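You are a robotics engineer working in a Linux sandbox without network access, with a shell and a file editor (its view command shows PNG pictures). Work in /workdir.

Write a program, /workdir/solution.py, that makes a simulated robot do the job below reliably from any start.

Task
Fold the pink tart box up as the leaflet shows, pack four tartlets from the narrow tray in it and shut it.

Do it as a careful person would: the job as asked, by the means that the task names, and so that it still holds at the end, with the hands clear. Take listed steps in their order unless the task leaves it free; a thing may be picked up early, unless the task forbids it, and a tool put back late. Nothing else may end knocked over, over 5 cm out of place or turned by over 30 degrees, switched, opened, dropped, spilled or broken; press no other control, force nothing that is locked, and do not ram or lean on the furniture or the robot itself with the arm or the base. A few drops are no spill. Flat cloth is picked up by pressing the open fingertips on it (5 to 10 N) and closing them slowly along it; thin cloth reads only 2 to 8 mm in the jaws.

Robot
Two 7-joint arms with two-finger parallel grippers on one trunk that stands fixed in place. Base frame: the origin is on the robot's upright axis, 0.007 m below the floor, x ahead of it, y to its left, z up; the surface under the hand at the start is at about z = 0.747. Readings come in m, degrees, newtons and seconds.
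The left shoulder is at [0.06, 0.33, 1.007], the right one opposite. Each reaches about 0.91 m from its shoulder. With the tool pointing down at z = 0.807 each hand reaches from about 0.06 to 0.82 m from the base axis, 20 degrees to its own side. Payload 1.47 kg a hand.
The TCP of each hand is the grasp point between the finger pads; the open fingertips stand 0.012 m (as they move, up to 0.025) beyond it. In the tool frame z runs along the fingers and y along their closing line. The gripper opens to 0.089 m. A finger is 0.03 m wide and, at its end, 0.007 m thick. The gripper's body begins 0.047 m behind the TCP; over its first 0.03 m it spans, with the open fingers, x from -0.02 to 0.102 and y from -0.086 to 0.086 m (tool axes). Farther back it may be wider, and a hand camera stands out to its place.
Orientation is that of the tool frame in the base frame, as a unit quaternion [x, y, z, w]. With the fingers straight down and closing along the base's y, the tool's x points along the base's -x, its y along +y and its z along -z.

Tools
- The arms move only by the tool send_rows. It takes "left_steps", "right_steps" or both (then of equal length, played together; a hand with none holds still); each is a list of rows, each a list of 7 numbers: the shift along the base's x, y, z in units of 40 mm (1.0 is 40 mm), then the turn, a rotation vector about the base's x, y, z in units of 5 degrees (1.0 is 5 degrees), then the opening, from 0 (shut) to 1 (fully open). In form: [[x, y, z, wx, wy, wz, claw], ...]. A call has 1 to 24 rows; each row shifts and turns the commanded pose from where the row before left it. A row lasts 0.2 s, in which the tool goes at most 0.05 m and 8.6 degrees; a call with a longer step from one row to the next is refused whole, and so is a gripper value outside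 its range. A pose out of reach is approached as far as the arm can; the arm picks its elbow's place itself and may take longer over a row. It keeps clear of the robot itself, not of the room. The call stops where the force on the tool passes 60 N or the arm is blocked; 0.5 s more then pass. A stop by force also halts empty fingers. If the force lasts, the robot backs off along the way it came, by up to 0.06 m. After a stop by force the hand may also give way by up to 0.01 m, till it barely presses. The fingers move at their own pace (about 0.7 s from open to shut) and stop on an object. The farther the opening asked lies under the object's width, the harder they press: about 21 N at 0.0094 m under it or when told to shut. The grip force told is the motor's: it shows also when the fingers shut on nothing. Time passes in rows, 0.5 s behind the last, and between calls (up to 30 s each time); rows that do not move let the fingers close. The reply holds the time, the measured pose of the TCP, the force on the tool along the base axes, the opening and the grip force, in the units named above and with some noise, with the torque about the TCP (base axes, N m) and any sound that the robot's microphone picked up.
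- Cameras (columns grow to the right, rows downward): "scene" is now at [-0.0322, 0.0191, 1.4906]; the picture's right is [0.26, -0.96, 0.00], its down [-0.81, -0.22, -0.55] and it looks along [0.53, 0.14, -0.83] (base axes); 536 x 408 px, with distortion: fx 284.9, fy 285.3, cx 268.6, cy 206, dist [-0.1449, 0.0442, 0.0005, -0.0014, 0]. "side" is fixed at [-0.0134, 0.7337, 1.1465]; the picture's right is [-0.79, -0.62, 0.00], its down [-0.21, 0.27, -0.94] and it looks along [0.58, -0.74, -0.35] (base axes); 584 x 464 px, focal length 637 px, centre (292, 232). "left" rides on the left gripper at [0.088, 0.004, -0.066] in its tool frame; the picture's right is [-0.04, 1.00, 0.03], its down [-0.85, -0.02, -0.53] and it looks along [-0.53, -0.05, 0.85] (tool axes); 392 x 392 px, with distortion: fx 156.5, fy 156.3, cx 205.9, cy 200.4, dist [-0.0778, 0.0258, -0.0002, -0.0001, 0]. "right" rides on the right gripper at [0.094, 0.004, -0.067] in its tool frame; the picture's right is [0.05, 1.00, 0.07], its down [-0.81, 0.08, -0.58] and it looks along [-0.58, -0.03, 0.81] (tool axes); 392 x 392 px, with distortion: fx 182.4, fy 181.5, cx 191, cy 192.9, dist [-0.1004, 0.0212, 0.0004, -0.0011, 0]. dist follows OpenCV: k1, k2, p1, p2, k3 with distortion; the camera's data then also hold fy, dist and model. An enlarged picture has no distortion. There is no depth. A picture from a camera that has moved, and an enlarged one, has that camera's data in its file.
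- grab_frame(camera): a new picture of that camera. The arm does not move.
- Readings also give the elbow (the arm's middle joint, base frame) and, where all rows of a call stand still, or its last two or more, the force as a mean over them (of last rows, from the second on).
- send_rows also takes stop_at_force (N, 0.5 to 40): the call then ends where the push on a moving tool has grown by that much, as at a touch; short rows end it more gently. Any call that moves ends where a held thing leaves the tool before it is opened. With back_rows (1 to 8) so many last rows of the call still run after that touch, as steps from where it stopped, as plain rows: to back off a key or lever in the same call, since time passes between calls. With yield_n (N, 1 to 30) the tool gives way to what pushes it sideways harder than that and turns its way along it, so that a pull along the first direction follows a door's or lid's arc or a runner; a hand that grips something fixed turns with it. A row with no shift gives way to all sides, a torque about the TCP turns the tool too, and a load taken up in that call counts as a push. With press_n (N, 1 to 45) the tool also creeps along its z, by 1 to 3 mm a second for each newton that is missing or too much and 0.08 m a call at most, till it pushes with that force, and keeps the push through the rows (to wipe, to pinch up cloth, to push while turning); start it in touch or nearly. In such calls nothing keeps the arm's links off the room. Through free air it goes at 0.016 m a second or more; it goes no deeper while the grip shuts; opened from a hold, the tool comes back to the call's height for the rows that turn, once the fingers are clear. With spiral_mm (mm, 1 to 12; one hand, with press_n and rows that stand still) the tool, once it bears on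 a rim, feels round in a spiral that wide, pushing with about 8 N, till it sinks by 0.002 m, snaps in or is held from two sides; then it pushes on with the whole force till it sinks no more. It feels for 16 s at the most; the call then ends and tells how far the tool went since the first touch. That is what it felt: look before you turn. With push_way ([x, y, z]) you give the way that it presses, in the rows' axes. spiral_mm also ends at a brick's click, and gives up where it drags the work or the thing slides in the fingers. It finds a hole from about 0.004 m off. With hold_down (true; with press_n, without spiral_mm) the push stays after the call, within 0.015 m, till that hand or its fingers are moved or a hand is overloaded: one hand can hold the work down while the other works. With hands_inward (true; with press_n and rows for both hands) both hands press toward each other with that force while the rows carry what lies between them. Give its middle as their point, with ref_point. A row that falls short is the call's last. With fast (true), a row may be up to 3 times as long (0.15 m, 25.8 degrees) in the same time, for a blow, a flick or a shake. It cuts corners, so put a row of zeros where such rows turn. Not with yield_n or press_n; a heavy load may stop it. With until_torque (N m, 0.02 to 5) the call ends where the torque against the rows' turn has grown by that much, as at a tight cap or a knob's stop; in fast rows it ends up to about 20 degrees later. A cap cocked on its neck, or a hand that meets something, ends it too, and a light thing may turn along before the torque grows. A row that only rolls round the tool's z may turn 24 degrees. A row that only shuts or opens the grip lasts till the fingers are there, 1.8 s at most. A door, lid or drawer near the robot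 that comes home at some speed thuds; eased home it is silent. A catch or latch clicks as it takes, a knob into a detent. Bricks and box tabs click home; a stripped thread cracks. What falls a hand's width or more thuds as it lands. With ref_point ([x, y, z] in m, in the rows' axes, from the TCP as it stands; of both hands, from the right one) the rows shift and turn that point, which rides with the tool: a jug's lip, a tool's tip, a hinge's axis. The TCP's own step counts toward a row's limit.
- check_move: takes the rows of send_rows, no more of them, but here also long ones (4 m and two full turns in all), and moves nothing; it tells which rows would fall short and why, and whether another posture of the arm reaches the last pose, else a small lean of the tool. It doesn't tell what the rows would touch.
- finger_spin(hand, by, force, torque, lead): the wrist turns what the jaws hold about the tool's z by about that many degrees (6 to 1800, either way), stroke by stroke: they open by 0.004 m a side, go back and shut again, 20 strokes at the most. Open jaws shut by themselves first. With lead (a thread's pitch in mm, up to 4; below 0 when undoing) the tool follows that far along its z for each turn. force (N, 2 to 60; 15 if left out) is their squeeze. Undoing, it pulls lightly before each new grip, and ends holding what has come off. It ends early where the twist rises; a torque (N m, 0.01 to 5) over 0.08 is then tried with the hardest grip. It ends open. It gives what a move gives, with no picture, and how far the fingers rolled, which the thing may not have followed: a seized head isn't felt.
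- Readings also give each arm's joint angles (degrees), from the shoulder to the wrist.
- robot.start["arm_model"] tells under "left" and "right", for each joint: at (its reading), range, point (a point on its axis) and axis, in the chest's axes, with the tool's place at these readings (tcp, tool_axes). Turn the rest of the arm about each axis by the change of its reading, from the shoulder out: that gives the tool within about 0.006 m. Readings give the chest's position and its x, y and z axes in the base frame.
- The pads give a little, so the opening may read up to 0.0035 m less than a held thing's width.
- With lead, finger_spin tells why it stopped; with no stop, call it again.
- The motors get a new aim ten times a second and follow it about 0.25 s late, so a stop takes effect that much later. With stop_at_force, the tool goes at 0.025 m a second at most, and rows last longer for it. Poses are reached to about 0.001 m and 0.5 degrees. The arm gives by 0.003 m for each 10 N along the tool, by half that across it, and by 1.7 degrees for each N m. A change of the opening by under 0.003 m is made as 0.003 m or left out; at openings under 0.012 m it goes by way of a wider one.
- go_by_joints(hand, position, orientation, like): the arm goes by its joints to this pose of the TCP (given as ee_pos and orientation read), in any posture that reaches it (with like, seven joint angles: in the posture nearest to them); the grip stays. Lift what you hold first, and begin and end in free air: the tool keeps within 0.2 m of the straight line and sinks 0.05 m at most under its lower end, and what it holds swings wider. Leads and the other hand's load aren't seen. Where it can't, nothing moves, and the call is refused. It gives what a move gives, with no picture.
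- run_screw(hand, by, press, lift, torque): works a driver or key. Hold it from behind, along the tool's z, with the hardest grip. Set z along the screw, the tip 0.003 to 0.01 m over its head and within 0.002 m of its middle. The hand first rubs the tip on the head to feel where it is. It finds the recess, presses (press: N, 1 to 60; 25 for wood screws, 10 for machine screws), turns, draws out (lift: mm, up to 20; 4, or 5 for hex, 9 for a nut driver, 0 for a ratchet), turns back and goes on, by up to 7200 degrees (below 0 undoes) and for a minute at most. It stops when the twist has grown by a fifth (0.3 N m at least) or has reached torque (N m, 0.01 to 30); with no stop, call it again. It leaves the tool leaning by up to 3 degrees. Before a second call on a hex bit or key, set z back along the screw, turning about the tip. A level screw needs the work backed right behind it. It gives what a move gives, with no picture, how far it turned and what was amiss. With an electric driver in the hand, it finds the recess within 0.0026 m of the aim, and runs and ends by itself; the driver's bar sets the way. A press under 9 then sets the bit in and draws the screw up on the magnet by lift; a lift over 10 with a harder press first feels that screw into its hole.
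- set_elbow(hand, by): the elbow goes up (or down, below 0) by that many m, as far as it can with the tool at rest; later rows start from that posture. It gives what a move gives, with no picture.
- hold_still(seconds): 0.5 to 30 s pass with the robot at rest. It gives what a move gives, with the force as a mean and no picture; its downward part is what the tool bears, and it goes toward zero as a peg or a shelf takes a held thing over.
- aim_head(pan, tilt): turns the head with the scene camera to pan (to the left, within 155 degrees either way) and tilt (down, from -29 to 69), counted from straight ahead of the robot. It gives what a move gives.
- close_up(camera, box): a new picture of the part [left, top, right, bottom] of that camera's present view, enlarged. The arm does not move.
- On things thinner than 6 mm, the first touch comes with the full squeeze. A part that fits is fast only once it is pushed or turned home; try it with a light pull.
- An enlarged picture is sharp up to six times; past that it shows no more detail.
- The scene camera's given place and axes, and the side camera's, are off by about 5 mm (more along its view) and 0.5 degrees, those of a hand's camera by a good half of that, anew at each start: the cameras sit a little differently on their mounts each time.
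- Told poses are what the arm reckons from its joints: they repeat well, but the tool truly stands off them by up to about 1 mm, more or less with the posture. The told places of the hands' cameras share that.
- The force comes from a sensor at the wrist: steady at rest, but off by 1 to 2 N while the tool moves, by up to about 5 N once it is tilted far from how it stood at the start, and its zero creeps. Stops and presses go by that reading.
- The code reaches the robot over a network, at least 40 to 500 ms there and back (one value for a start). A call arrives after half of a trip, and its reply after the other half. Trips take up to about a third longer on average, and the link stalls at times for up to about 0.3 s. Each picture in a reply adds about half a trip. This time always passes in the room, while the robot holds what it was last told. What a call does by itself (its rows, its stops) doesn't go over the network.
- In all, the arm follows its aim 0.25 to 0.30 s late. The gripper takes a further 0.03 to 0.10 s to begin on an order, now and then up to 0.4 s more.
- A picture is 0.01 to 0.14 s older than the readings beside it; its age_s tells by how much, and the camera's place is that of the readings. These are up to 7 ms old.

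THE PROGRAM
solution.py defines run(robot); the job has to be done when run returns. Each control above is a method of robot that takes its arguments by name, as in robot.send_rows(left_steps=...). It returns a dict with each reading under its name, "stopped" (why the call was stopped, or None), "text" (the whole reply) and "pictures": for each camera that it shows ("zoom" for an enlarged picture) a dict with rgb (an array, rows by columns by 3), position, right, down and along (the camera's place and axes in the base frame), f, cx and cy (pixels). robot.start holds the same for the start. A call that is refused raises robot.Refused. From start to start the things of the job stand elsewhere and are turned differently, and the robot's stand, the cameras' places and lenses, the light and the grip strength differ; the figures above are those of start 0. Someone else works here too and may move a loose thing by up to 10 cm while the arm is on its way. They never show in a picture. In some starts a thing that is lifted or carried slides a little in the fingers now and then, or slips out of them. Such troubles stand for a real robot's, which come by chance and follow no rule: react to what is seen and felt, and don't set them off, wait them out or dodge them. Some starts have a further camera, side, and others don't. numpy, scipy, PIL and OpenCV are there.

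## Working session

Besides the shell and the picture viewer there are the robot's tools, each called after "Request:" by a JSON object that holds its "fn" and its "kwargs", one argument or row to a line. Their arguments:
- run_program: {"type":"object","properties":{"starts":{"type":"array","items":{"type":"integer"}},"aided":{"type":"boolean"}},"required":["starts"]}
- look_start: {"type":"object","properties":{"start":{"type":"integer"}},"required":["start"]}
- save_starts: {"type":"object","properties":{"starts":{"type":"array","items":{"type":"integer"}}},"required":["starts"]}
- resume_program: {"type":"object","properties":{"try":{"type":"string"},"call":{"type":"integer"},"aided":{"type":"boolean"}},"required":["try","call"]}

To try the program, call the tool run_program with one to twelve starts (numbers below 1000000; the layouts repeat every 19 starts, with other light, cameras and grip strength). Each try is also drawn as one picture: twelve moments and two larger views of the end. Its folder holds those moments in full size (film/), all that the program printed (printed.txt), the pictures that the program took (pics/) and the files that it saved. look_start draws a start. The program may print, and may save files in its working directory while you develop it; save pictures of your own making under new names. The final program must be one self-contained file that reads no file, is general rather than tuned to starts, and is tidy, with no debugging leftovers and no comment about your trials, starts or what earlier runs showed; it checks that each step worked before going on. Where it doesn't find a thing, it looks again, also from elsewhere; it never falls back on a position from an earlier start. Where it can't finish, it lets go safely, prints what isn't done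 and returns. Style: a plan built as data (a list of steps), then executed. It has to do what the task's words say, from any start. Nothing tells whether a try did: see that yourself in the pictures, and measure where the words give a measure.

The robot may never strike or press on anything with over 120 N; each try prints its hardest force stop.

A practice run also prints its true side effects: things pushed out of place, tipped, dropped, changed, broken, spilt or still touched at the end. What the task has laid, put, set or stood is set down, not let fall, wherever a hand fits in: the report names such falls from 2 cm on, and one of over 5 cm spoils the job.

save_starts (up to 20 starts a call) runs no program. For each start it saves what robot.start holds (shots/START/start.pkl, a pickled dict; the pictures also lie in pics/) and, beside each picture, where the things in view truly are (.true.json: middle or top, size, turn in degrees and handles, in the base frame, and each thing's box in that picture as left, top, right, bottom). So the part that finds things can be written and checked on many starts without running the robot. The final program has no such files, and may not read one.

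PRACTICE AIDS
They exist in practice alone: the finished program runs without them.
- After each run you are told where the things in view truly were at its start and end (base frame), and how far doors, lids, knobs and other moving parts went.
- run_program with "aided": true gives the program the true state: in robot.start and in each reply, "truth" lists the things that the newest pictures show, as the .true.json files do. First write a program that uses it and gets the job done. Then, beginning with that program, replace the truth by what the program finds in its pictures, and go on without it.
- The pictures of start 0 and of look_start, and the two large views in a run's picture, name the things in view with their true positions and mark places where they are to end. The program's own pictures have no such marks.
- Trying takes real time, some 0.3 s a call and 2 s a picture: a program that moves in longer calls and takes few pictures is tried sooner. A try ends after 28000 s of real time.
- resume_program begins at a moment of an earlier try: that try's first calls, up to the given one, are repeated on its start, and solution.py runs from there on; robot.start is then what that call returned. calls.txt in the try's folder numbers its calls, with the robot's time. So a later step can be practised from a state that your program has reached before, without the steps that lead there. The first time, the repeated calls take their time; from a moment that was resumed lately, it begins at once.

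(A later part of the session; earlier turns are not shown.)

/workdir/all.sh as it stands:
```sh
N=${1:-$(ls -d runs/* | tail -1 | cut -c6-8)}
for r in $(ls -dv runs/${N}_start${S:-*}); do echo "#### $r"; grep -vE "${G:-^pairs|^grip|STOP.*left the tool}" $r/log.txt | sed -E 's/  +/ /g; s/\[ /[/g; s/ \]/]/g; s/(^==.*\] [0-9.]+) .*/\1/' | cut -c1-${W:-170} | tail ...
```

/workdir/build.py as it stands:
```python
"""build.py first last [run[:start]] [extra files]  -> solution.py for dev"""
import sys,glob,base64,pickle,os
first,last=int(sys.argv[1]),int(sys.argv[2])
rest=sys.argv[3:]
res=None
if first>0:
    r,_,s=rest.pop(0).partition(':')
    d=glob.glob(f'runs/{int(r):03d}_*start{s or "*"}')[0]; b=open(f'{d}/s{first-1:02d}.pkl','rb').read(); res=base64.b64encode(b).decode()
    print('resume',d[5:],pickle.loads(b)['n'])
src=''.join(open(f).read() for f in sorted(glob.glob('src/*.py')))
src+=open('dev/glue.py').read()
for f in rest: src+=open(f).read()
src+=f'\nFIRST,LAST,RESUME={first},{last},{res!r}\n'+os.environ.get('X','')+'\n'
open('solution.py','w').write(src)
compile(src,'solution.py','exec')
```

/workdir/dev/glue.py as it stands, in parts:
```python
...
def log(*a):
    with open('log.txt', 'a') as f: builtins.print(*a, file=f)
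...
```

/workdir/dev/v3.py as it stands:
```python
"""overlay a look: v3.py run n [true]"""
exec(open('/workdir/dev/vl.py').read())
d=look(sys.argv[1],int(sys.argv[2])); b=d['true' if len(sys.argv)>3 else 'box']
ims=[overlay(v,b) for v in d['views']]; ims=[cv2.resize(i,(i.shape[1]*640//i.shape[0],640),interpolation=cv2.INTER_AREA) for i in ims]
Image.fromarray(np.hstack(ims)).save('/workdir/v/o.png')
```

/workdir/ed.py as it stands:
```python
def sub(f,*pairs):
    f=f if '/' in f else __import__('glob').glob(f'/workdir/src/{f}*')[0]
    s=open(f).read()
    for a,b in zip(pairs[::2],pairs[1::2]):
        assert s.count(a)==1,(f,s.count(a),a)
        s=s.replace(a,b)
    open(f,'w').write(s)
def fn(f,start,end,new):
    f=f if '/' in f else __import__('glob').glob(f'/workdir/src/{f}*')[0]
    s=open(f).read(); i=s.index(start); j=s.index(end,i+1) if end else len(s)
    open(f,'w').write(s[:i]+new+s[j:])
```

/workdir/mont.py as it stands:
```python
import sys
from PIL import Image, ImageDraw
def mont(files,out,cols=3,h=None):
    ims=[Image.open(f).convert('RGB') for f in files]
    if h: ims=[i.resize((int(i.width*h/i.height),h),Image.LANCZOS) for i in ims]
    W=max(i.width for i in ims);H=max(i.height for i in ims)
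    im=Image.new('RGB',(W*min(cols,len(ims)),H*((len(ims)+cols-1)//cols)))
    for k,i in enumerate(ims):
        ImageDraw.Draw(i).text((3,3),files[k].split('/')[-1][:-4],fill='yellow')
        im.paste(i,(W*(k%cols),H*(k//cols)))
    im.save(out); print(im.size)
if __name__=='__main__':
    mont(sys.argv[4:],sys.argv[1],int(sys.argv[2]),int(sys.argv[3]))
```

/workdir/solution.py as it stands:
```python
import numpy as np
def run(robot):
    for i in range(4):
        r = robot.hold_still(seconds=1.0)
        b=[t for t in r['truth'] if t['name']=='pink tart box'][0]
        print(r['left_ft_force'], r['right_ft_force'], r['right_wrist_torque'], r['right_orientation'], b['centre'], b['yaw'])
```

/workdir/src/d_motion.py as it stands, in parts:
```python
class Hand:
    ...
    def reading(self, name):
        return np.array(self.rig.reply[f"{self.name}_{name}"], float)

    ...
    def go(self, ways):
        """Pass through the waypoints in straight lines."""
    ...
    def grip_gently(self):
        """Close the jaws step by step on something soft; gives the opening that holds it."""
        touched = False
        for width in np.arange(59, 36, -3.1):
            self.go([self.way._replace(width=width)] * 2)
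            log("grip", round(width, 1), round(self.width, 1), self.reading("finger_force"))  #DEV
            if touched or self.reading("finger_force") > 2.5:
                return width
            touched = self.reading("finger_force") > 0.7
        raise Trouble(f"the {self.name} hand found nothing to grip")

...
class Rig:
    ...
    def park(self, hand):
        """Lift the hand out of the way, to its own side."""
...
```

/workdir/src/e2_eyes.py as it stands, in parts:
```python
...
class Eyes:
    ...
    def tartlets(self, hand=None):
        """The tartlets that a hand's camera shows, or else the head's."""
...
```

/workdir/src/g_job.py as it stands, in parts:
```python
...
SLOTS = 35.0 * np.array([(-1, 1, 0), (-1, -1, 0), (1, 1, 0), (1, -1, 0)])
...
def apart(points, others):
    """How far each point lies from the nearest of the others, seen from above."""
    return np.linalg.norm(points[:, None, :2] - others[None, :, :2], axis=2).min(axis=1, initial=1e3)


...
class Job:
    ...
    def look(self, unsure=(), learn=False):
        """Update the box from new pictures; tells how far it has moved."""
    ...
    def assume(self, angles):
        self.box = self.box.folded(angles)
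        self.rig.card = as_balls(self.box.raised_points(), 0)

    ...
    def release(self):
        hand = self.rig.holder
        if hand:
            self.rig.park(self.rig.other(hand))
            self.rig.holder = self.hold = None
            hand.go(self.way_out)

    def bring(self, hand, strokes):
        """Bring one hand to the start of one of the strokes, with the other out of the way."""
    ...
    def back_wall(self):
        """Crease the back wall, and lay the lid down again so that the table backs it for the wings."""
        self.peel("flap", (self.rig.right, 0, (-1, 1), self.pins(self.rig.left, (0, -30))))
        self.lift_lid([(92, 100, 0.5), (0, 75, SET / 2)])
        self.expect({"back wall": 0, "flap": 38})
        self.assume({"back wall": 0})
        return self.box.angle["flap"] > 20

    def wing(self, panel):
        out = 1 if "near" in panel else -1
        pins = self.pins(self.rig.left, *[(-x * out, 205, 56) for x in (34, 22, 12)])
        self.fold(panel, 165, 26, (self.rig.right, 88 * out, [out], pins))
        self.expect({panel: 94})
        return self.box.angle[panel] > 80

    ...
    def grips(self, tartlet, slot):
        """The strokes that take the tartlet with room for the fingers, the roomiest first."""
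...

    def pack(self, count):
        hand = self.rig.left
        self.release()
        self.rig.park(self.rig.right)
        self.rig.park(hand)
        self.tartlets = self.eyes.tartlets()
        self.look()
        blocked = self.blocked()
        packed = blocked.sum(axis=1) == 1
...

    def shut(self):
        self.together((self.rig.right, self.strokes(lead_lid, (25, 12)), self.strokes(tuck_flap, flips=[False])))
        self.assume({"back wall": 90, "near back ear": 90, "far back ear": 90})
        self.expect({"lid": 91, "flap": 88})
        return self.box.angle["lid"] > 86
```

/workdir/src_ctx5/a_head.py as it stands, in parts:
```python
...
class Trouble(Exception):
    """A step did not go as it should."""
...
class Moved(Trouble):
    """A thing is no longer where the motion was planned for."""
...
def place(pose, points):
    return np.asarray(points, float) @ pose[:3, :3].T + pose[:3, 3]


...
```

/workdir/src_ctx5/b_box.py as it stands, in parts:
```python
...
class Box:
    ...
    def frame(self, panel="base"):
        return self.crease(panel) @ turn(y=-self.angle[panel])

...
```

View /workdir/v/o.png

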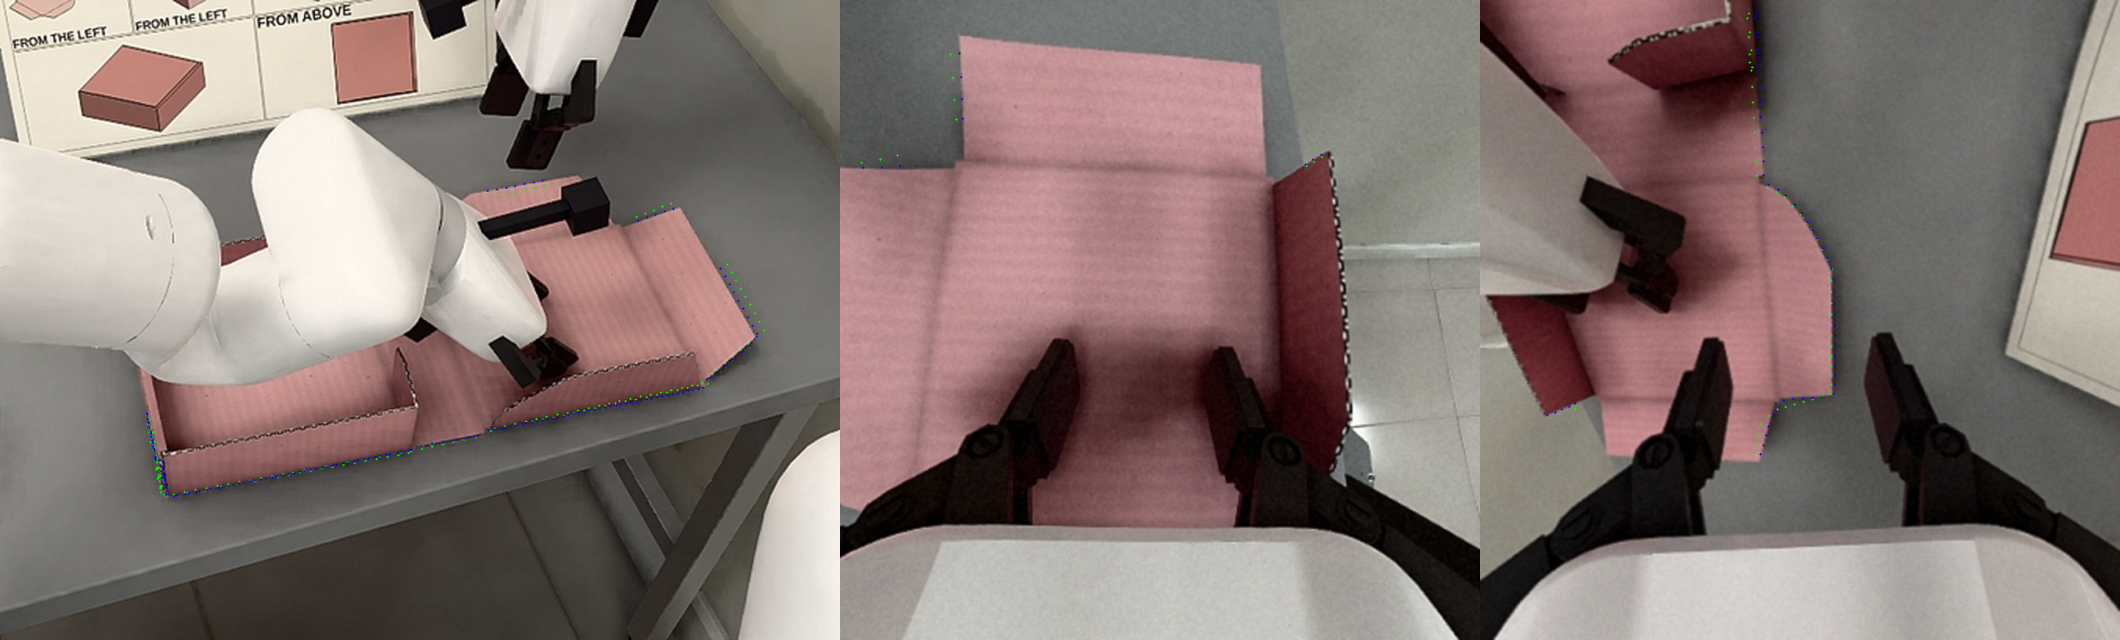

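```bash
cd /workdir && python3 - <<'E'
from ed import *
sub('src/g_job.py','''        self.assume({"back wall": 0})
        return self.box.angle["flap"] > 20
''','''        return self.box.angle["flap"] > 20
''','''    def wing(self, panel):
        out = 1 if "near" in panel else -1
''','''    def wing(self, panel):
        out = 1 if "near" in panel else -1
        self.assume({"back wall": 0})
''')
E
python3 build.py 13 20 76:12
```

```text
resume 076_start12 409
```

Request:
{"fn": "resume_program", "kwargs": {
  "try": "076_start12",
  "call": 409,
  "aided": true
}}

```text
start 12: the program ran to its end; ended at 1063 s after 274 calls; force stops 0; side effects: none; picture: runs/078_start12/film.png
truly, at the start (base frame, m): pink tart box middle [0.527, -0.195, 0.74], turned -175.0 degrees; tartlet middle [0.478, 0.125, 0.755], turned -68.0 degrees; pink tart box inside top [0.527, -0.197, 0.741], turned -175.0 degrees; tartlet middle [0.616, 0.15, 0.755], turned 0.0 degrees; tartlet middle [0.533, 0.156, 0.755], turned -179.0 degrees; tartlet middle [0.711, 0.155, 0.755], turned -173.0 degrees; pink tart box front wall middle [0.517, -0.079, 0.74], turned to -0.0 degrees (shut 90.0, open 0.0); pink tart box right front ear middle [0.405, -0.089, 0.74], turned to -0.0 degrees (shut 90.0, open 0.0); pink tart box wall top middle [0.514, -0.05, 0.74], turned to -0.0 degrees (shut 90.0, open 0.0); pink tart box right side middle [0.414, -0.205, 0.74], turned to -0.0 degrees (shut 90.0, open 0.0); pink tart box inner wall middle [0.512, -0.021, 0.74], turned to -0.0 degrees (shut 90.0, open 0.0); pump barrel middle [0.498, 0.242, 0.765], turned -75.0 degrees; pink tart box left front ear middle [0.629, -0.07, 0.74], turned to -0.0 degrees (shut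 90.0, open 0.0); pink tart box left side middle [0.64, -0.186, 0.74], turned to -0.0 degrees (shut 90.0, open 0.0); pink tart box back wall middle [0.537, -0.312, 0.74], turned to -0.0 degrees (shut 90.0, open 0.0); pink tart box right back ear middle [0.424, -0.321, 0.74], turned to 0.0 degrees (shut 90.0, open 0.0)
truly, at the end (base frame, m): pink tart box middle [0.49, -0.123, 0.74], turned -178.0 degrees; tartlet middle [0.526, -0.155, 0.753], turned 153.0 degrees; pink tart box inside top [0.49, -0.124, 0.741], turned -178.0 degrees; tartlet middle [0.523, -0.085, 0.753], turned -43.0 degrees; tartlet middle [0.456, -0.155, 0.753], turned 178.0 degrees; tartlet middle [0.454, -0.087, 0.753], turned -22.0 degrees; pink tart box lid middle [0.49, -0.128, 0.793], turned to 93.2 degrees (shut 90.0, open 0.0); pink tart box back wall middle [0.493, -0.214, 0.767], turned to 87.8 degrees (shut 90.0, open 0.0); pink tart box right back ear middle [0.436, -0.212, 0.767], turned to 89.5 degrees (shut 90.0, open 0.0); pink tart box left back ear middle [0.551, -0.208, 0.767], turned to 89.5 degrees (shut 90.0, open 0.0); pink tart box right lid wing middle [0.408, -0.128, 0.771], turned to 90.3 degrees (shut 90.0, open 0.0); pink tart box left lid wing middle [0.572, -0.122, 0.771], turned to 92.1 degrees (shut 90.0, open 0.0); pink tart box right side middle [0.404, -0.126, 0.767], turned to 89.4 degrees (shut 90.0, open 0.0); pink tart box wall top middle [0.487, -0.035, 0.794], turned to 90.4 degrees (shut 90.0, open 0.0); pink tart box left side middle [0.576, -0.12, 0.767], turned to 89.4 degrees (shut 90.0, open 0.0); pink tart box front wall middle [0.487, -0.033, 0.767], turned to 89.5 degrees (shut 90.0, open 0.0)
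truly, parts that move: pink tart box front wall turns from 90 (shut) to 0 (open) degrees: -0 at the start, -0 to 89.5 on the way, 89.5 at the end; pink tart box right front ear turns from 90 (shut) to 0 (open) degrees: -0 at the start, -0 to 89.6 on the way, 89.6 at the end; pink tart box wall top turns from 90 (shut) to 0 (open) degrees: -0 at the start, -0 to 90.6 on the way, 90.4 at the end; pink tart box right side turns from 90 (shut) to 0 (open) degrees: -0 at the start, -0 to 89.4 on the way, 89.4 at the end; pink tart box inner wall turns from 90 (shut) to 0 (open) degrees: -0 at the start, -0 to 88.8 on the way, 88.8 at the end; pink tart box left front ear turns from 90 (shut) to 0 (open) degrees: -0 at the start, -0 to 89.6 on the way, 89.6 at the end; pink tart box left side turns from 90 (shut) to 0 (open) degrees: -0 at the start, -0 to 89.4 on the way, 89.4 at the end; pink tart box back wall turns from 90 (shut) to 0 (open) degrees: -0 at the start, -0.1 to 90.4 on the way, 87.8 at the end
```

```bash
cd /workdir && W=330 G='^$|STOP.*left the tool' bash all.sh
```

```text
#### runs/078_start12
pairs 4.2 right peel(-88,-1,8) pin(-40,22,205,56) [44. 51. 13. 75. 32. 26. -65.] [-9. 30. 5. 96. 11. 62. -100.] gap 13.0
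(3.8,30.0)0.2 (0.9,3.4)-0.0 (7.9,0.7)0.0 (7.8,0.1)1.4 (6.3,-0.1)21.0 (8.0,0.9)7.4 (4.3,0.9)47.9 look 442 0.93 [-0.7 1.1 0.6 0.] fw=22/24
(1.7,1.6)163.3 look 455 0.94 [-0.5 1.4 0.7 0.1] fw=92/92
== 13 fold the far wing True t=718 real=149 call=456 [502.1 -110.3 740.3] 181.9
pairs 1.0 right raise_wall(226,48,-1) pin(-20,0,-30) [35. 27. 5. 107. 22. 35. -65.] [2. 4. -21. 136. 25. 32. -33.] gap 59.0
(1.3,32.6)0.1/-0.1/35.4 look 485 0.90 [-0.3 0.9 0.8 0.2] bw=27/27 l=-0/-0 f=56/56
== 14 fold the flap and stand the lid up True t=776 real=253 call=486 [503.6 -107.9 740.3] 182.2
== 15 make room before the box True t=803 real=288 call=503 [489.5 -128. 740.3] 181.6
tartlet [709.1 155.2 761.5] [[476.4 128.7 761.5]
 [532.2 157.7 761.5]
 [616.1 153.3 761.5]
 [711.2 157.8 761.5]]
grip 59.0 58.8 0.0
grip 55.9 55.9 0.1
grip 52.8 52.8 0.0
grip 49.7 49.9 0.4
grip 46.6 46.4 0.5
grip 43.5 43.7 1.6
grip 40.4 41.5 1.8
held 41.5 2.0
== 16 pack tartlet 1 True t=848 real=345 call=536 [488.2 -127.2 740.3] 181.5
tartlet [615.8 150.4 761.5] [[476.3 128.3 761.5]
 [531.9 158. 761.5]
 [616. 153.1 761.5]]
grip 59.0 59.2 0.1
grip 55.9 56.4 0.0
grip 52.8 53.2 0.0
grip 49.7 50.4 0.1
grip 46.6 46.4 0.2
grip 43.5 43.2 0.0
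grip 40.4 40.4 0.0
grip 37.3 37.2 0.0
TROUBLE pack tartlet 2: the left hand found nothing to grip
tartlet [663.3 165.2 761.5] [[476.8 126.4 761.5]
 [531. 155.8 761.5]
 [662.5 165.3 761.5]]
grip 59.0 59.2 0.0
grip 55.9 56.4 0.0
grip 52.8 53.2 0.1
grip 49.7 50.4 0.1
grip 46.6 47.3 0.1
grip 43.5 43.2 2.1
grip 40.4 41.5 2.6
held 41.5 3.0
 look 588 0.89 [-0.2 2.6 0.8 -0.5] 
TROUBLE pack tartlet 2: not yet as it should be
== 17 pack tartlet 2 True t=924 real=433 call=594 [488.3 -127.6 740.3] 181.4
 look 603 0.96 [-0.5 2.2 0.9 -0.8] 
tartlet [532.8 155.6 761.5] [[480. 124.2 761.5]
 [535. 154.7 761.5]]
grip 59.0 59.5 0.0
grip 55.9 55.6 0.1
grip 52.8 52.8 0.1
grip 49.7 49.9 0.6
grip 46.6 46.0 1.2
grip 43.5 43.7 2.2
held 43.7 1.8
== 18 pack tartlet 3 True t=968 real=487 call=627 [489.4 -127.9 740.3] 181.2
 look 638 0.96 [-0.5 2.1 0.9 -0.8] 
tartlet [477.8 125.2 761.5] [[479.8 125.5 761.5]]
grip 59.0 58.8 0.1
grip 55.9 55.6 0.0
grip 52.8 52.8 0.1
grip 49.7 49.9 0.5
grip 46.6 47.5 0.9
grip 43.5 43.2 3.4
held 42.8 2.6
 look 658 0.95 [0.2 2.3 0.9 -0.6] 
== 19 pack tartlet 4 True t=1011 real=540 call=659 [488.9 -127. 740.3] 181.2
pairs 1.8 right lead_lid(12) tuck_flap() [19. 17. 10. 126. 67. 35. 63.] [-20. 6. -2. 123. 13. 56. -31.] gap 69.0
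 look 682 0.73 [-1.4 0.3 0.8 0.8] l=100/93 f=89/89
== 20 shut the lid True t=1061 real=630 call=683 [488.7 -122.4 740.3] 182.8
```

```bash
cd /workdir && python3 mont.py v/o.png 3 420 runs/078_start12/a1[4679].png runs/078_start12/a20.png runs/078_start12/film/$(ls runs/078_start12/film | tail -1); ls runs/078_start12/film; cat runs/078_start12/printed.txt
```

```text
(2016, 840)
00_635s.png
01_673s.png
02_710s.png
03_750s.png
04_791s.png
05_833s.png
06_833s.png
07_877s.png
08_924s.png
09_975s.png
10_1026s.png
11_1063s.png
```

View /workdir/v/o.png

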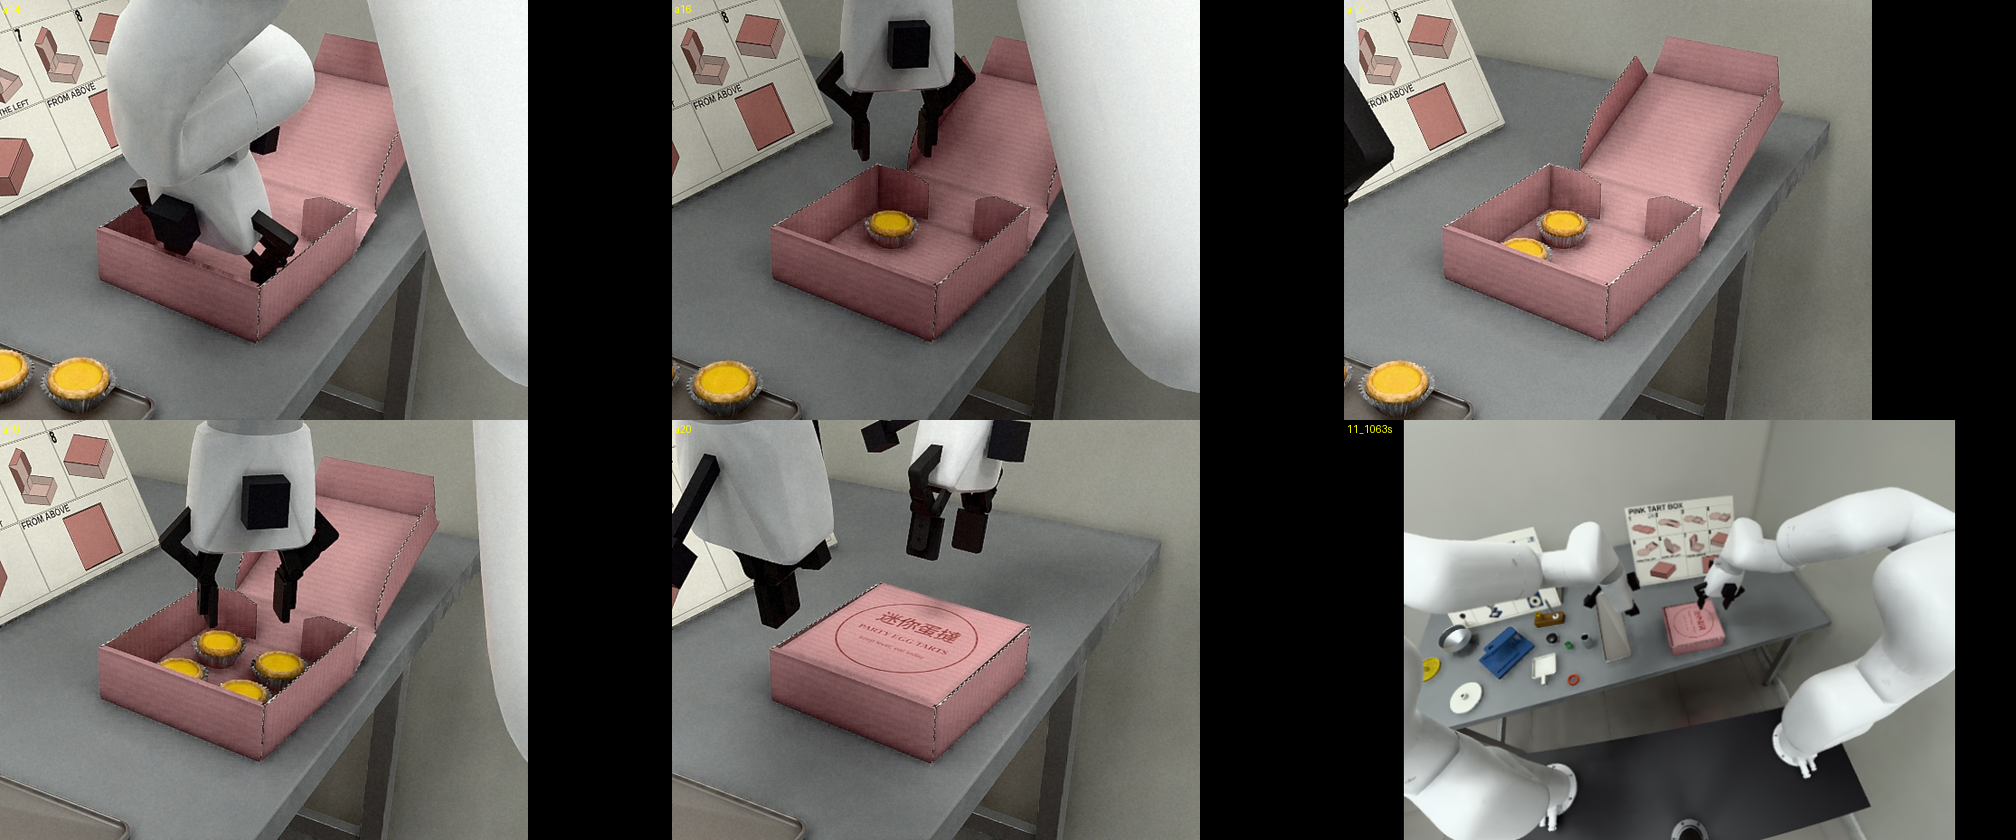

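```bash
cd /workdir && python3 - <<'E'
from ed import *
fn('src/g_job.py','    def pack(self, count):','    def shut(self):','''    def sight(self, hand, spot):
        """The tartlet that the hand's camera shows at this spot."""
        seen = self.eyes.tartlets(hand)
        log("tartlet", spot[:2], apart(spot[None], seen))  #DEV
        if apart(spot[None], seen)[0] > 12:
            raise Moved("the tartlet is not where it should be")
        return seen[np.argmin(apart(seen, spot[None]))]

    def pack(self, count):
        hand = self.rig.left
        self.release()
        self.rig.park(self.rig.right)
        self.rig.park(hand)
        self.tartlets = self.eyes.tartlets()
        self.look()
        blocked = self.blocked()
        packed = blocked.sum(axis=1) == 1
        if packed.sum() >= count:
            return True
        if packed.all():
            raise Trouble("no further tartlet is to be seen")
        tartlet = self.tartlets[np.argmax(~packed * (self.tartlets[:, 0] + 1000 * blocked.any(axis=1)))]
        slot = SLOTS[np.argmin(blocked[packed].any(axis=0))]
        stroke = self.bring(hand, self.grips(tartlet, slot))
        for stage in (1, 2):
            tartlet = self.sight(hand, tartlet)
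            ways = stroke._replace(arguments=(tartlet, *stroke.arguments[1:]))()
            hand.go([ways[stage]])
        width = hand.grip_gently()
        hand.laden = True
        hand.go([way._replace(width=width) for way in ways[3:-1]])
        hand.laden = False
        log("held", width, hand.width, hand.reading("finger_force"))  #DEV
        hand.go([way._replace(width=width + 12) for way in (ways[-2], *ways[-2:])])
        self.sight(hand, place(self.box.frame(), slot))
        return packed.sum() + 1 >= count

''')
sub('src/d_motion.py','''            log("grip", round(width, 1), round(self.width, 1), self.reading("finger_force"))  #DEV
''','')
E
python3 build.py 0 20
```

```text
(no output)
```

Request:
{"fn": "run_program", "kwargs": {
  "starts": [0,1,3,6,7,13],
  "aided": true
}}

```text
start 0: the program ran to its end; ended at 1037 s after 622 calls; force stops 0; side effects: none; picture: runs/079_start0/film.png
truly, at the start (base frame, m): pink tart box middle [0.437, -0.048, 0.748], turned -161.0 degrees; tartlet middle [0.451, 0.305, 0.762], turned 161.0 degrees; pink tart box inside top [0.437, -0.049, 0.749], turned -161.0 degrees; tartlet middle [0.525, 0.272, 0.762], turned -20.0 degrees; tartlet middle [0.379, 0.278, 0.762], turned 145.0 degrees; tartlet middle [0.593, 0.288, 0.762], turned 19.0 degrees; pump barrel middle [0.347, 0.425, 0.771], turned -139.0 degrees; pink tart box left side middle [0.544, -0.011, 0.748], turned to -0.0 degrees (shut 90.0, open 0.0); pink tart box front wall middle [0.399, 0.062, 0.748], turned to -0.0 degrees (shut 90.0, open 0.0); seal ring middle [0.29, 0.365, 0.751], turned -45.0 degrees; pink tart box left front ear middle [0.506, 0.099, 0.748], turned to -0.0 degrees (shut 90.0, open 0.0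); plunger spring middle [0.455, 0.381, 0.759], turned -77.0 degrees; pink tart box wall top middle [0.389, 0.09, 0.748], turned to -0.0 degrees (shut 90.0, open 0.0); narrow tray middle [0.492, 0.284, 0.751], turned -95.0 degrees; pink tart box inner wall middle [0.38, 0.118, 0.748], turned to -0.0 degrees (shut 90.0, open 0.0); pink tart box right side middle [0.33, -0.085, 0.748], turned to -0.0 degrees (shut 90.0, open 0.0)
truly, at the end (base frame, m): pink tart box middle [0.484, -0.02, 0.748], turned -178.0 degrees; tartlet middle [0.519, -0.053, 0.76], turned -34.0 degrees; pink tart box inside top [0.484, -0.022, 0.749], turned -178.0 degrees; tartlet middle [0.517, 0.016, 0.76], turned -103.0 degrees; tartlet middle [0.449, -0.057, 0.76], turned 158.0 degrees; tartlet middle [0.448, 0.012, 0.76], turned -167.0 degrees; pink tart box lid middle [0.484, -0.025, 0.8], turned to 92.1 degrees (shut 90.0, open 0.0); pink tart box back wall middle [0.487, -0.11, 0.775], turned to 89.3 degrees (shut 90.0, open 0.0); pink tart box right back ear middle [0.429, -0.11, 0.775], turned to 89.6 degrees (shut 90.0, open 0.0); pink tart box left back ear middle [0.544, -0.106, 0.775], turned to 89.6 degrees (shut 90.0, open 0.0); pink tart box right lid wing middle [0.402, -0.024, 0.778], turned to 91.2 degrees (shut 90.0, open 0.0); pink tart box left lid wing middle [0.565, -0.018, 0.778], turned to 91.4 degrees (shut 90.0, open 0.0); pink tart box right side middle [0.397, -0.023, 0.775], turned to 89.3 degrees (shut 90.0, open 0.0); pink tart box left side middle [0.57, -0.017, 0.775], turned to 89.3 degrees (shut 90.0, open 0.0); pink tart box wall top middle [0.48, 0.067, 0.802], turned to 87.2 degrees (shut 90.0, open 0.0); pink tart box front wall middle [0.48, 0.069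, 0.775], turned to 89.5 degrees (shut 90.0, open 0.0)
truly, parts that move: pink tart box left side turns from 90 (shut) to 0 (open) degrees: -0 at the start, -0 to 148.9 on the way, 89.3 at the end; pink tart box front wall turns from 90 (shut) to 0 (open) degrees: -0 at the start, -0 to 90.5 on the way, 89.5 at the end; pink tart box left front ear turns from 90 (shut) to 0 (open) degrees: -0 at the start, -26.5 to 148.9 on the way, 89.6 at the end; pink tart box wall top turns from 90 (shut) to 0 (open) degrees: -0 at the start, -0 to 90.6 on the way, 87.2 at the end; pink tart box inner wall turns from 90 (shut) to 0 (open) degrees: -0 at the start, -0 to 126.9 on the way, 92 at the end; pink tart box right side turns from 90 (shut) to 0 (open) degrees: -0 at the start, -0 to 150.9 on the way, 89.3 at the end; pink tart box right front ear turns from 90 (shut) to 0 (open) degrees: -0 at the start, -29.8 to 151.2 on the way, 89.6 at the end; pink tart box right back ear turns from 90 (shut) to 0 (open) degrees: 0 at the start, -29.7 to 147 on the way, 89.6 at the end

start 1: the program ran to its end; ended at 438 s after 308 calls; force stops 0; side effects: none; picture: runs/079_start1/film.png
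truly, at the start (base frame, m): pink tart box middle [0.573, -0.135, 0.736], turned 170.0 degrees; tartlet middle [0.664, 0.092, 0.751], turned 82.0 degrees; pink tart box inside top [0.572, -0.137, 0.737], turned 170.0 degrees; tartlet middle [0.792, 0.076, 0.751], turned 159.0 degrees; tartlet middle [0.729, 0.104, 0.751], turned 52.0 degrees; tartlet middle [0.569, 0.15, 0.751], turned 33.0 degrees; pink tart box right back ear middle [0.441, -0.229, 0.736], turned to 0.0 degrees (shut 90.0, open 0.0); seal ring middle [0.444, 0.247, 0.739], turned -107.0 degrees; pink tart box right side middle [0.461, -0.115, 0.736], turned to -0.0 degrees (shut 90.0, open 0.0); pump barrel middle [0.559, 0.253, 0.761], turned -99.0 degrees; pink tart box back wall middle [0.551, -0.25, 0.736], turned to -0.0 degrees (shut 90.0, open 0.0); pink tart box right lid wing middle [0.428, -0.346, 0.736], turned to 0.0 degrees (shut 90.0, open 0.0); pink tart box right front ear middle [0.483, 0.0, 0.736], turned to -0.0 degrees (shut 90.0, open 0.0); plunger spring middle [0.618, 0.214, 0.748], turned -84.0 degrees; drip tray middle [0.476, 0.337, 0.744], turned -92.0 degrees; pink tart box inner wall middle [0.604, 0.037, 0.736], turned to -0.0 degrees (shut 90.0, open 0.0)
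truly, at the end (base frame, m): pink tart box middle [0.497, -0.217, 0.736], turned -178.0 degrees; tartlet middle [0.664, 0.092, 0.751], turned 82.0 degrees; pink tart box inside top [0.497, -0.218, 0.737], turned -178.0 degrees; tartlet middle [0.792, 0.076, 0.751], turned 159.0 degrees; tartlet middle [0.729, 0.104, 0.751], turned 52.0 degrees; tartlet middle [0.569, 0.15, 0.751], turned 33.0 degrees; pink tart box right back ear middle [0.438, -0.309, 0.768], turned to 84.5 degrees (shut 90.0, open 0.0); pink tart box left back ear middle [0.564, -0.305, 0.769], turned to 83.5 degrees (shut 90.0, open 0.0); pink tart box right side middle [0.406, -0.22, 0.763], turned to 79.8 degrees (shut 90.0, open 0.0); pink tart box left side middle [0.589, -0.214, 0.763], turned to 78.0 degrees (shut 90.0, open 0.0); pink tart box back wall middle [0.501, -0.334, 0.736], turned to -0.0 degrees (shut 90.0, open 0.0); pink tart box right front ear middle [0.432, -0.13, 0.768], turned to 86.7 degrees (shut 90.0, open 0.0); pink tart box left front ear middle [0.557, -0.124, 0.769], turned to 83.5 degrees (shut 90.0, open 0.0); pink tart box front wall middle [0.493, -0.107, 0.754], turned to 40.4 degrees (shut 90.0, open 0.0); pink tart box inner wall middle [0.493, -0.084, 0.801], turned to 51.1 degrees (shut 90.0, open 0.0); pink tart box wall top middle [0.493, -0.085, 0.773], turned to 1.5 degrees (shut 90.0, open 0.0)
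truly, parts that move: pink tart box right back ear turns from 90 (shut) to 0 (open) degrees: 0 at the start, -27.7 to 147.4 on the way, 84.5 at the end; pink tart box right side turns from 90 (shut) to 0 (open) degrees: -0 at the start, -0 to 150.4 on the way, 79.8 at the end; pink tart box back wall turns from 90 (shut) to 0 (open) degrees: -0 at the start, -0.2 to 0.6 on the way, -0 at the end; pink tart box right lid wing turns from 90 (shut) to 0 (open) degrees: 0 at the start, 0 to 0 on the way, 0 at the end; pink tart box right front ear turns from 90 (shut) to 0 (open) degrees: -0 at the start, -27.7 to 153.3 on the way, 86.7 at the end; pink tart box inner wall turns from 90 (shut) to 0 (open) degrees: -0 at the start, -0 to 90.8 on the way, 51.1 at the end; pink tart box lid turns from 90 (shut) to 0 (open) degrees: 0 at the start, 0 to 0.1 on the way, 0 at the end; pink tart box front wall turns from 90 (shut) to 0 (open) degrees: -0 at the start, -0 to 86.7 on the way, 40.4 at the end

start 3: the program ran to its end; ended at 122 s after 108 calls; force stops 0; side effects: none; picture: runs/079_start3/film.png
truly, at the start (base frame, m): pink tart box middle [0.45, -0.176, 0.737], turned 158.0 degrees; tartlet middle [0.648, 0.056, 0.751], turned -130.0 degrees; pink tart box inside top [0.449, -0.177, 0.738], turned 158.0 degrees; tartlet middle [0.401, 0.098, 0.751], turned 19.0 degrees; tartlet middle [0.553, 0.078, 0.751], turned 49.0 degrees; tartlet middle [0.467, 0.099, 0.751], turned 12.0 degrees; pump plunger middle [0.544, 0.263, 0.796], turned -84.0 degrees; plunger spring middle [0.476, 0.223, 0.749], turned -88.0 degrees; pump barrel middle [0.399, 0.244, 0.762], turned -97.0 degrees; plunger knob middle [0.465, 0.282, 0.749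], turned 96.0 degrees; narrow tray middle [0.529, 0.091, 0.74], turned 80.0 degrees; pump nozzle middle [0.538, 0.318, 0.764], turned -84.0 degrees; pump parts holder middle [0.541, 0.291, 0.747], turned -84.0 degrees; seal ring middle [0.334, 0.201, 0.74], turned -91.0 degrees; pink tart box inner wall middle [0.516, -0.013, 0.737], turned to -0.0 degrees (shut 90.0, open 0.0); drip tray middle [0.374, 0.338, 0.745], turned -106.0 degrees
truly, at the end (base frame, m): pink tart box middle [0.45, -0.176, 0.737], turned 158.0 degrees; tartlet middle [0.648, 0.056, 0.751], turned -130.0 degrees; pink tart box inside top [0.449, -0.177, 0.738], turned 158.0 degrees; tartlet middle [0.401, 0.098, 0.751], turned 19.0 degrees; tartlet middle [0.553, 0.078, 0.751], turned 49.0 degrees; tartlet middle [0.467, 0.099, 0.751], turned 12.0 degrees; pink tart box left side middle [0.554, -0.219, 0.737], turned to 0.0 degrees (shut 90.0, open 0.0); pink tart box right side middle [0.367, -0.143, 0.764], turned to 83.7 degrees (shut 90.0, open 0.0); pink tart box front wall middle [0.493, -0.068, 0.737], turned to 0.0 degrees (shut 90.0, open 0.0); pink tart box back wall middle [0.406, -0.285, 0.737], turned to -0.0 degrees (shut 90.0, open 0.0); pink tart box left front ear middle [0.598, -0.111, 0.737], turned to 0.0 degrees (shut 90.0, open 0.0); pink tart box left back ear middle [0.511, -0.326, 0.737], turned to 0.0 degrees (shut 90.0, open 0.0); pink tart box wall top middle [0.504, -0.041, 0.737], turned to -0.0 degrees (shut 90.0, open 0.0); pink tart box right front ear middle [0.405, -0.033, 0.763], turned to -10.8 degrees (shut 90.0, open 0.0); pink tart box right back ear middle [0.319, -0.248, 0.763], turned to -10.8 degrees (shut 90.0, open 0.0); pink tart box inner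 wall middle [0.515, -0.014, 0.737], turned to -0.0 degrees (shut 90.0, open 0.0)
truly, parts that move: pink tart box inner wall turns from 90 (shut) to 0 (open) degrees: -0 at the start, -0 to -0 on the way, -0 at the end; pink tart box right front ear turns from 90 (shut) to 0 (open) degrees: -0 at the start, -27.9 to -0 on the way, -10.8 at the end; pink tart box right side turns from 90 (shut) to 0 (open) degrees: -0 at the start, -0 to 150.4 on the way, 83.7 at the end; pink tart box right back ear turns from 90 (shut) to 0 (open) degrees: 0 at the start, -27.8 to 0 on the way, -10.8 at the end; pink tart box back wall turns from 90 (shut) to 0 (open) degrees: -0 at the start, -0 to -0 on the way, -0 at the end; pink tart box front wall turns from 90 (shut) to 0 (open) degrees: -0 at the start, -0 to -0 on the way, 0 at the end; pink tart box left side turns from 90 (shut) to 0 (open) degrees: -0 at the start, -0 to -0 on the way, 0 at the end; pink tart box left back ear turns from 90 (shut) to 0 (open) degrees: 0 at the start, 0 to 0 on the way, 0 at the end

start 6: the program ran to its end; ended at 146 s after 112 calls; force stops 0; side effects: none; picture: runs/079_start6/film.png
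truly, at the start (base frame, m): pink tart box middle [0.347, -0.263, 0.746], turned -180.0 degrees; tartlet middle [0.305, 0.009, 0.76], turned 19.0 degrees; pink tart box inside top [0.347, -0.264, 0.747], turned -180.0 degrees; tartlet middle [0.363, 0.063, 0.76], turned 79.0 degrees; tartlet middle [0.53, 0.103, 0.76], turned 53.0 degrees; tartlet middle [0.461, 0.053, 0.76], turned -78.0 degrees; pink tart box left front ear middle [0.459, -0.146, 0.746], turned to -0.0 degrees (shut 90.0, open 0.0); pink tart box left side middle [0.46, -0.263, 0.746], turned to -0.0 degrees (shut 90.0, open 0.0); pink tart box front wall middle [0.346, -0.146, 0.746], turned to -0.0 degrees (shut 90.0, open 0.0); plunger spring middle [0.386, 0.225, 0.758], turned -139.0 degrees; pink tart box wall top middle [0.346, -0.117, 0.746], turned to -0.0 degrees (shut 90.0, open 0.0); narrow tray middle [0.415, 0.059, 0.749], turned -75.0 degrees; pink tart box inner wall middle [0.346, -0.088, 0.746], turned to -0.0 degrees (shut 90.0, open 0.0); pump plunger middle [0.501, 0.317, 0.805], turned -65.0 degrees; pump barrel middle [0.358, 0.284, 0.771], turned -95.0 degrees; pink tart box left back ear middle [0.459, -0.379, 0.746], turned to 0.0 degrees (shut 90.0, open 0.0)
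truly, at the end (base frame, m): pink tart box middle [0.345, -0.263, 0.746], turned -180.0 degrees; tartlet middle [0.305, 0.009, 0.76], turned 19.0 degrees; pink tart box inside top [0.345, -0.264, 0.747], turned -180.0 degrees; tartlet middle [0.363, 0.063, 0.76], turned 79.0 degrees; tartlet middle [0.53, 0.103, 0.76], turned 53.0 degrees; tartlet middle [0.461, 0.053, 0.76], turned -78.0 degrees; pink tart box left side middle [0.458, -0.263, 0.746], turned to 0.0 degrees (shut 90.0, open 0.0); pink tart box right side middle [0.256, -0.263, 0.773], turned to 84.4 degrees (shut 90.0, open 0.0); pink tart box front wall middle [0.344, -0.146, 0.746], turned to 0.0 degrees (shut 90.0, open 0.0); pink tart box back wall middle [0.345, -0.38, 0.746], turned to -0.0 degrees (shut 90.0, open 0.0); pink tart box left front ear middle [0.457, -0.146, 0.746], turned to 0.0 degrees (shut 90.0, open 0.0); pink tart box left back ear middle [0.458, -0.379, 0.746], turned to 0.0 degrees (shut 90.0, open 0.0); pink tart box wall top middle [0.344, -0.117, 0.746], turned to -0.0 degrees (shut 90.0, open 0.0); pink tart box right front ear middle [0.25, -0.147, 0.772], turned to -11.2 degrees (shut 90.0, open 0.0); pink tart box right back ear middle [0.251, -0.379, 0.772], turned to -11.2 degrees (shut 90.0, open 0.0); pink tart box inner wall middle [0.344, -0.088, 0.746], turned to -0.0 degrees (shut 90.0, open 0.0)
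truly, parts that move: pink tart box left front ear turns from 90 (shut) to 0 (open) degrees: -0 at the start, -0 to -0 on the way, 0 at the end; pink tart box left side turns from 90 (shut) to 0 (open) degrees: -0 at the start, -0 to -0 on the way, 0 at the end; pink tart box front wall turns from 90 (shut) to 0 (open) degrees: -0 at the start, -0 to -0 on the way, 0 at the end; pink tart box wall top turns from 90 (shut) to 0 (open) degrees: -0 at the start, -0 to -0 on the way, -0 at the end; pink tart box inner wall turns from 90 (shut) to 0 (open) degrees: -0 at the start, -0 to -0 on the way, -0 at the end; pink tart box left back ear turns from 90 (shut) to 0 (open) degrees: 0 at the start, 0 to 0 on the way, 0 at the end; pink tart box right front ear turns from 90 (shut) to 0 (open) degrees: -0 at the start, -28.3 to -0 on the way, -11.2 at the end; pink tart box right side turns from 90 (shut) to 0 (open) degrees: -0 at the start, -0 to 150.5 on the way, 84.4 at the end

start 7: the program ran to its end; ended at 587 s after 389 calls; force stops 0; side effects: none; picture: runs/079_start7/film.png
truly, at the start (base frame, m): pink tart box middle [0.547, 0.029, 0.742], turned -159.0 degrees; tartlet middle [0.427, 0.247, 0.757], turned 86.0 degrees; pink tart box inside top [0.547, 0.028, 0.743], turned -159.0 degrees; tartlet middle [0.507, 0.272, 0.757], turned 102.0 degrees; tartlet middle [0.686, 0.292, 0.757], turned -66.0 degrees; tartlet middle [0.6, 0.298, 0.757], turned 44.0 degrees; pump barrel middle [0.463, 0.348, 0.766], turned -106.0 degrees; plunger knob middle [0.464, 0.413, 0.754], turned 50.0 degrees; plunger spring middle [0.517, 0.352, 0.754], turned -47.0 degrees; pump plunger middle [0.583, 0.407, 0.799], turned -71.0 degrees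; pink tart box right side middle [0.442, -0.012, 0.742], turned to -0.0 degrees (shut 90.0, open 0.0); seal ring middle [0.325, 0.283, 0.745], turned -65.0 degrees; pump nozzle middle [0.566, 0.457, 0.769], turned -71.0 degrees; narrow tray middle [0.56, 0.275, 0.746], turned 104.0 degrees; pink tart box right back ear middle [0.484, -0.12, 0.742], turned to 0.0 degrees (shut 90.0, open 0.0); drip tray middle [0.358, 0.472, 0.75], turned -123.0 degrees
truly, at the end (base frame, m): pink tart box middle [0.475, 0.006, 0.742], turned 177.0 degrees; tartlet middle [0.435, 0.224, 0.756], turned 90.0 degrees; pink tart box inside top [0.475, 0.005, 0.743], turned 177.0 degrees; tartlet middle [0.512, 0.255, 0.756], turned 106.0 degrees; tartlet middle [0.69, 0.289, 0.756], turned -62.0 degrees; tartlet middle [0.603, 0.288, 0.756], turned 49.0 degrees; pink tart box left front ear middle [0.546, 0.091, 0.776], turned to 87.6 degrees (shut 90.0, open 0.0); pink tart box inner wall middle [0.484, 0.144, 0.781], turned to 94.3 degrees (shut 90.0, open 0.0); pink tart box left side middle [0.569, 0.001, 0.768], turned to 74.3 degrees (shut 90.0, open 0.0); pink tart box right side middle [0.387, 0.012, 0.769], turned to 84.3 degrees (shut 90.0, open 0.0); pink tart box right front ear middle [0.421, 0.101, 0.772], turned to 81.7 degrees (shut 90.0, open 0.0); pink tart box front wall middle [0.482, 0.122, 0.749], turned to 13.2 degrees (shut 90.0, open 0.0); pink tart box wall top middle [0.484, 0.151, 0.755], turned to 1.1 degrees (shut 90.0, open 0.0); pink tart box right back ear middle [0.41, -0.079, 0.772], turned to 86.6 degrees (shut 90.0, open 0.0); pink tart box left back ear middle [0.536, -0.087, 0.776], turned to 84.5 degrees (shut 90.0, open 0.0); narrow tray middle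 [0.565, 0.262, 0.745], turned 109.0 degrees
truly, parts that move: pink tart box right side turns from 90 (shut) to 0 (open) degrees: -0 at the start, -0 to 150.3 on the way, 84.3 at the end; pink tart box right back ear turns from 90 (shut) to 0 (open) degrees: 0 at the start, -27.7 to 149.4 on the way, 86.6 at the end; pink tart box right front ear turns from 90 (shut) to 0 (open) degrees: -0 at the start, -27.7 to 150.5 on the way, 81.7 at the end; pink tart box inner wall turns from 90 (shut) to 0 (open) degrees: -0 at the start, -0.2 to 156.5 on the way, 94.3 at the end; pink tart box wall top turns from 90 (shut) to 0 (open) degrees: -0 at the start, -2.6 to 14.8 on the way, 1.1 at the end; pink tart box front wall turns from 90 (shut) to 0 (open) degrees: -0 at the start, -0 to 87.2 on the way, 13.2 at the end; pink tart box right lid wing turns from 90 (shut) to 0 (open) degrees: -0 at the start, -0 to -0 on the way, 0 at the end; pink tart box back wall turns from 90 (shut) to 0 (open) degrees: -0 at the start, -2.2 to -0 on the way, -0 at the end

start 13: the program ran to its end; ended at 110 s after 165 calls; force stops 0; side effects: pressed on wallx- with the arm or base; picture: runs/079_start13/film.png
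truly, at the start (base frame, m): pink tart box middle [0.511, -0.254, 0.744], turned 138.0 degrees; tartlet middle [0.507, 0.191, 0.758], turned 43.0 degrees; pink tart box inside top [0.51, -0.255, 0.745], turned 138.0 degrees; tartlet middle [0.435, 0.196, 0.758], turned -133.0 degrees; tartlet middle [0.584, 0.191, 0.758], turned 52.0 degrees; tartlet middle [0.344, 0.195, 0.758], turned 10.0 degrees; pump barrel middle [0.412, 0.308, 0.768], turned -81.0 degrees; plunger spring middle [0.467, 0.294, 0.756], turned -47.0 degrees; pump plunger middle [0.559, 0.369, 0.801], turned -104.0 degrees; narrow tray middle [0.469, 0.181, 0.747], turned 90.0 degrees; plunger knob middle [0.462, 0.38, 0.756], turned 56.0 degrees; pink tart box right side middle [0.427, -0.178, 0.744], turned to -0.0 degrees (shut 90.0, open 0.0); pump nozzle middle [0.572, 0.421, 0.771], turned -104.0 degrees; seal ring middle [0.348, 0.357, 0.747], turned -44.0 degrees; pink tart box right front ear middle [0.505, -0.092, 0.744], turned to -0.0 degrees (shut 90.0, open 0.0); pump parts holder middle [0.565, 0.395, 0.754], turned -104.0 degrees
truly, at the end (base frame, m): pink tart box middle [0.511, -0.254, 0.744], turned 138.0 degrees; tartlet middle [0.507, 0.191, 0.758], turned 43.0 degrees; pink tart box inside top [0.51, -0.255, 0.745], turned 138.0 degrees; tartlet middle [0.435, 0.196, 0.758], turned -133.0 degrees; tartlet middle [0.584, 0.191, 0.758], turned 52.0 degrees; tartlet middle [0.344, 0.195, 0.758], turned 10.0 degrees; pump barrel middle [0.412, 0.308, 0.768], turned -81.0 degrees; pink tart box right back ear middle [0.349, -0.265, 0.744], turned to 0.0 degrees (shut 90.0, open 0.0); plunger spring middle [0.467, 0.294, 0.756], turned -47.0 degrees; pink tart box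 right side middle [0.427, -0.178, 0.744], turned to -0.0 degrees (shut 90.0, open 0.0); narrow tray middle [0.469, 0.181, 0.747], turned 90.0 degrees; seal ring middle [0.348, 0.357, 0.747], turned -44.0 degrees; pink tart box back wall middle [0.432, -0.341, 0.744], turned to -0.0 degrees (shut 90.0, open 0.0); plunger knob middle [0.462, 0.38, 0.756], turned 56.0 degrees; pink tart box right lid wing middle [0.277, -0.357, 0.744], turned to 0.0 degrees (shut 90.0, open 0.0); pump plunger middle [0.559, 0.369, 0.801], turned -104.0 degrees
truly, parts that move: pink tart box right side turns from 90 (shut) to 0 (open) degrees: -0 at the start, -0 to -0 on the way, -0 at the end; pink tart box right front ear turns from 90 (shut) to 0 (open) degrees: -0 at the start, -0 to -0 on the way, -0 at the end; pink tart box front wall turns from 90 (shut) to 0 (open) degrees: -0 at the start, -0 to -0 on the way, -0 at the end; pink tart box right back ear turns from 90 (shut) to 0 (open) degrees: 0 at the start, 0 to 0 on the way, 0 at the end; pink tart box back wall turns from 90 (shut) to 0 (open) degrees: -0 at the start, -0 to -0 on the way, -0 at the end; pink tart box right lid wing turns from 90 (shut) to 0 (open) degrees: 0 at the start, 0 to 0 on the way, 0 at the end; pink tart box lid turns from 90 (shut) to 0 (open) degrees: 0 at the start, 0 to 0 on the way, 0 at the end
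```

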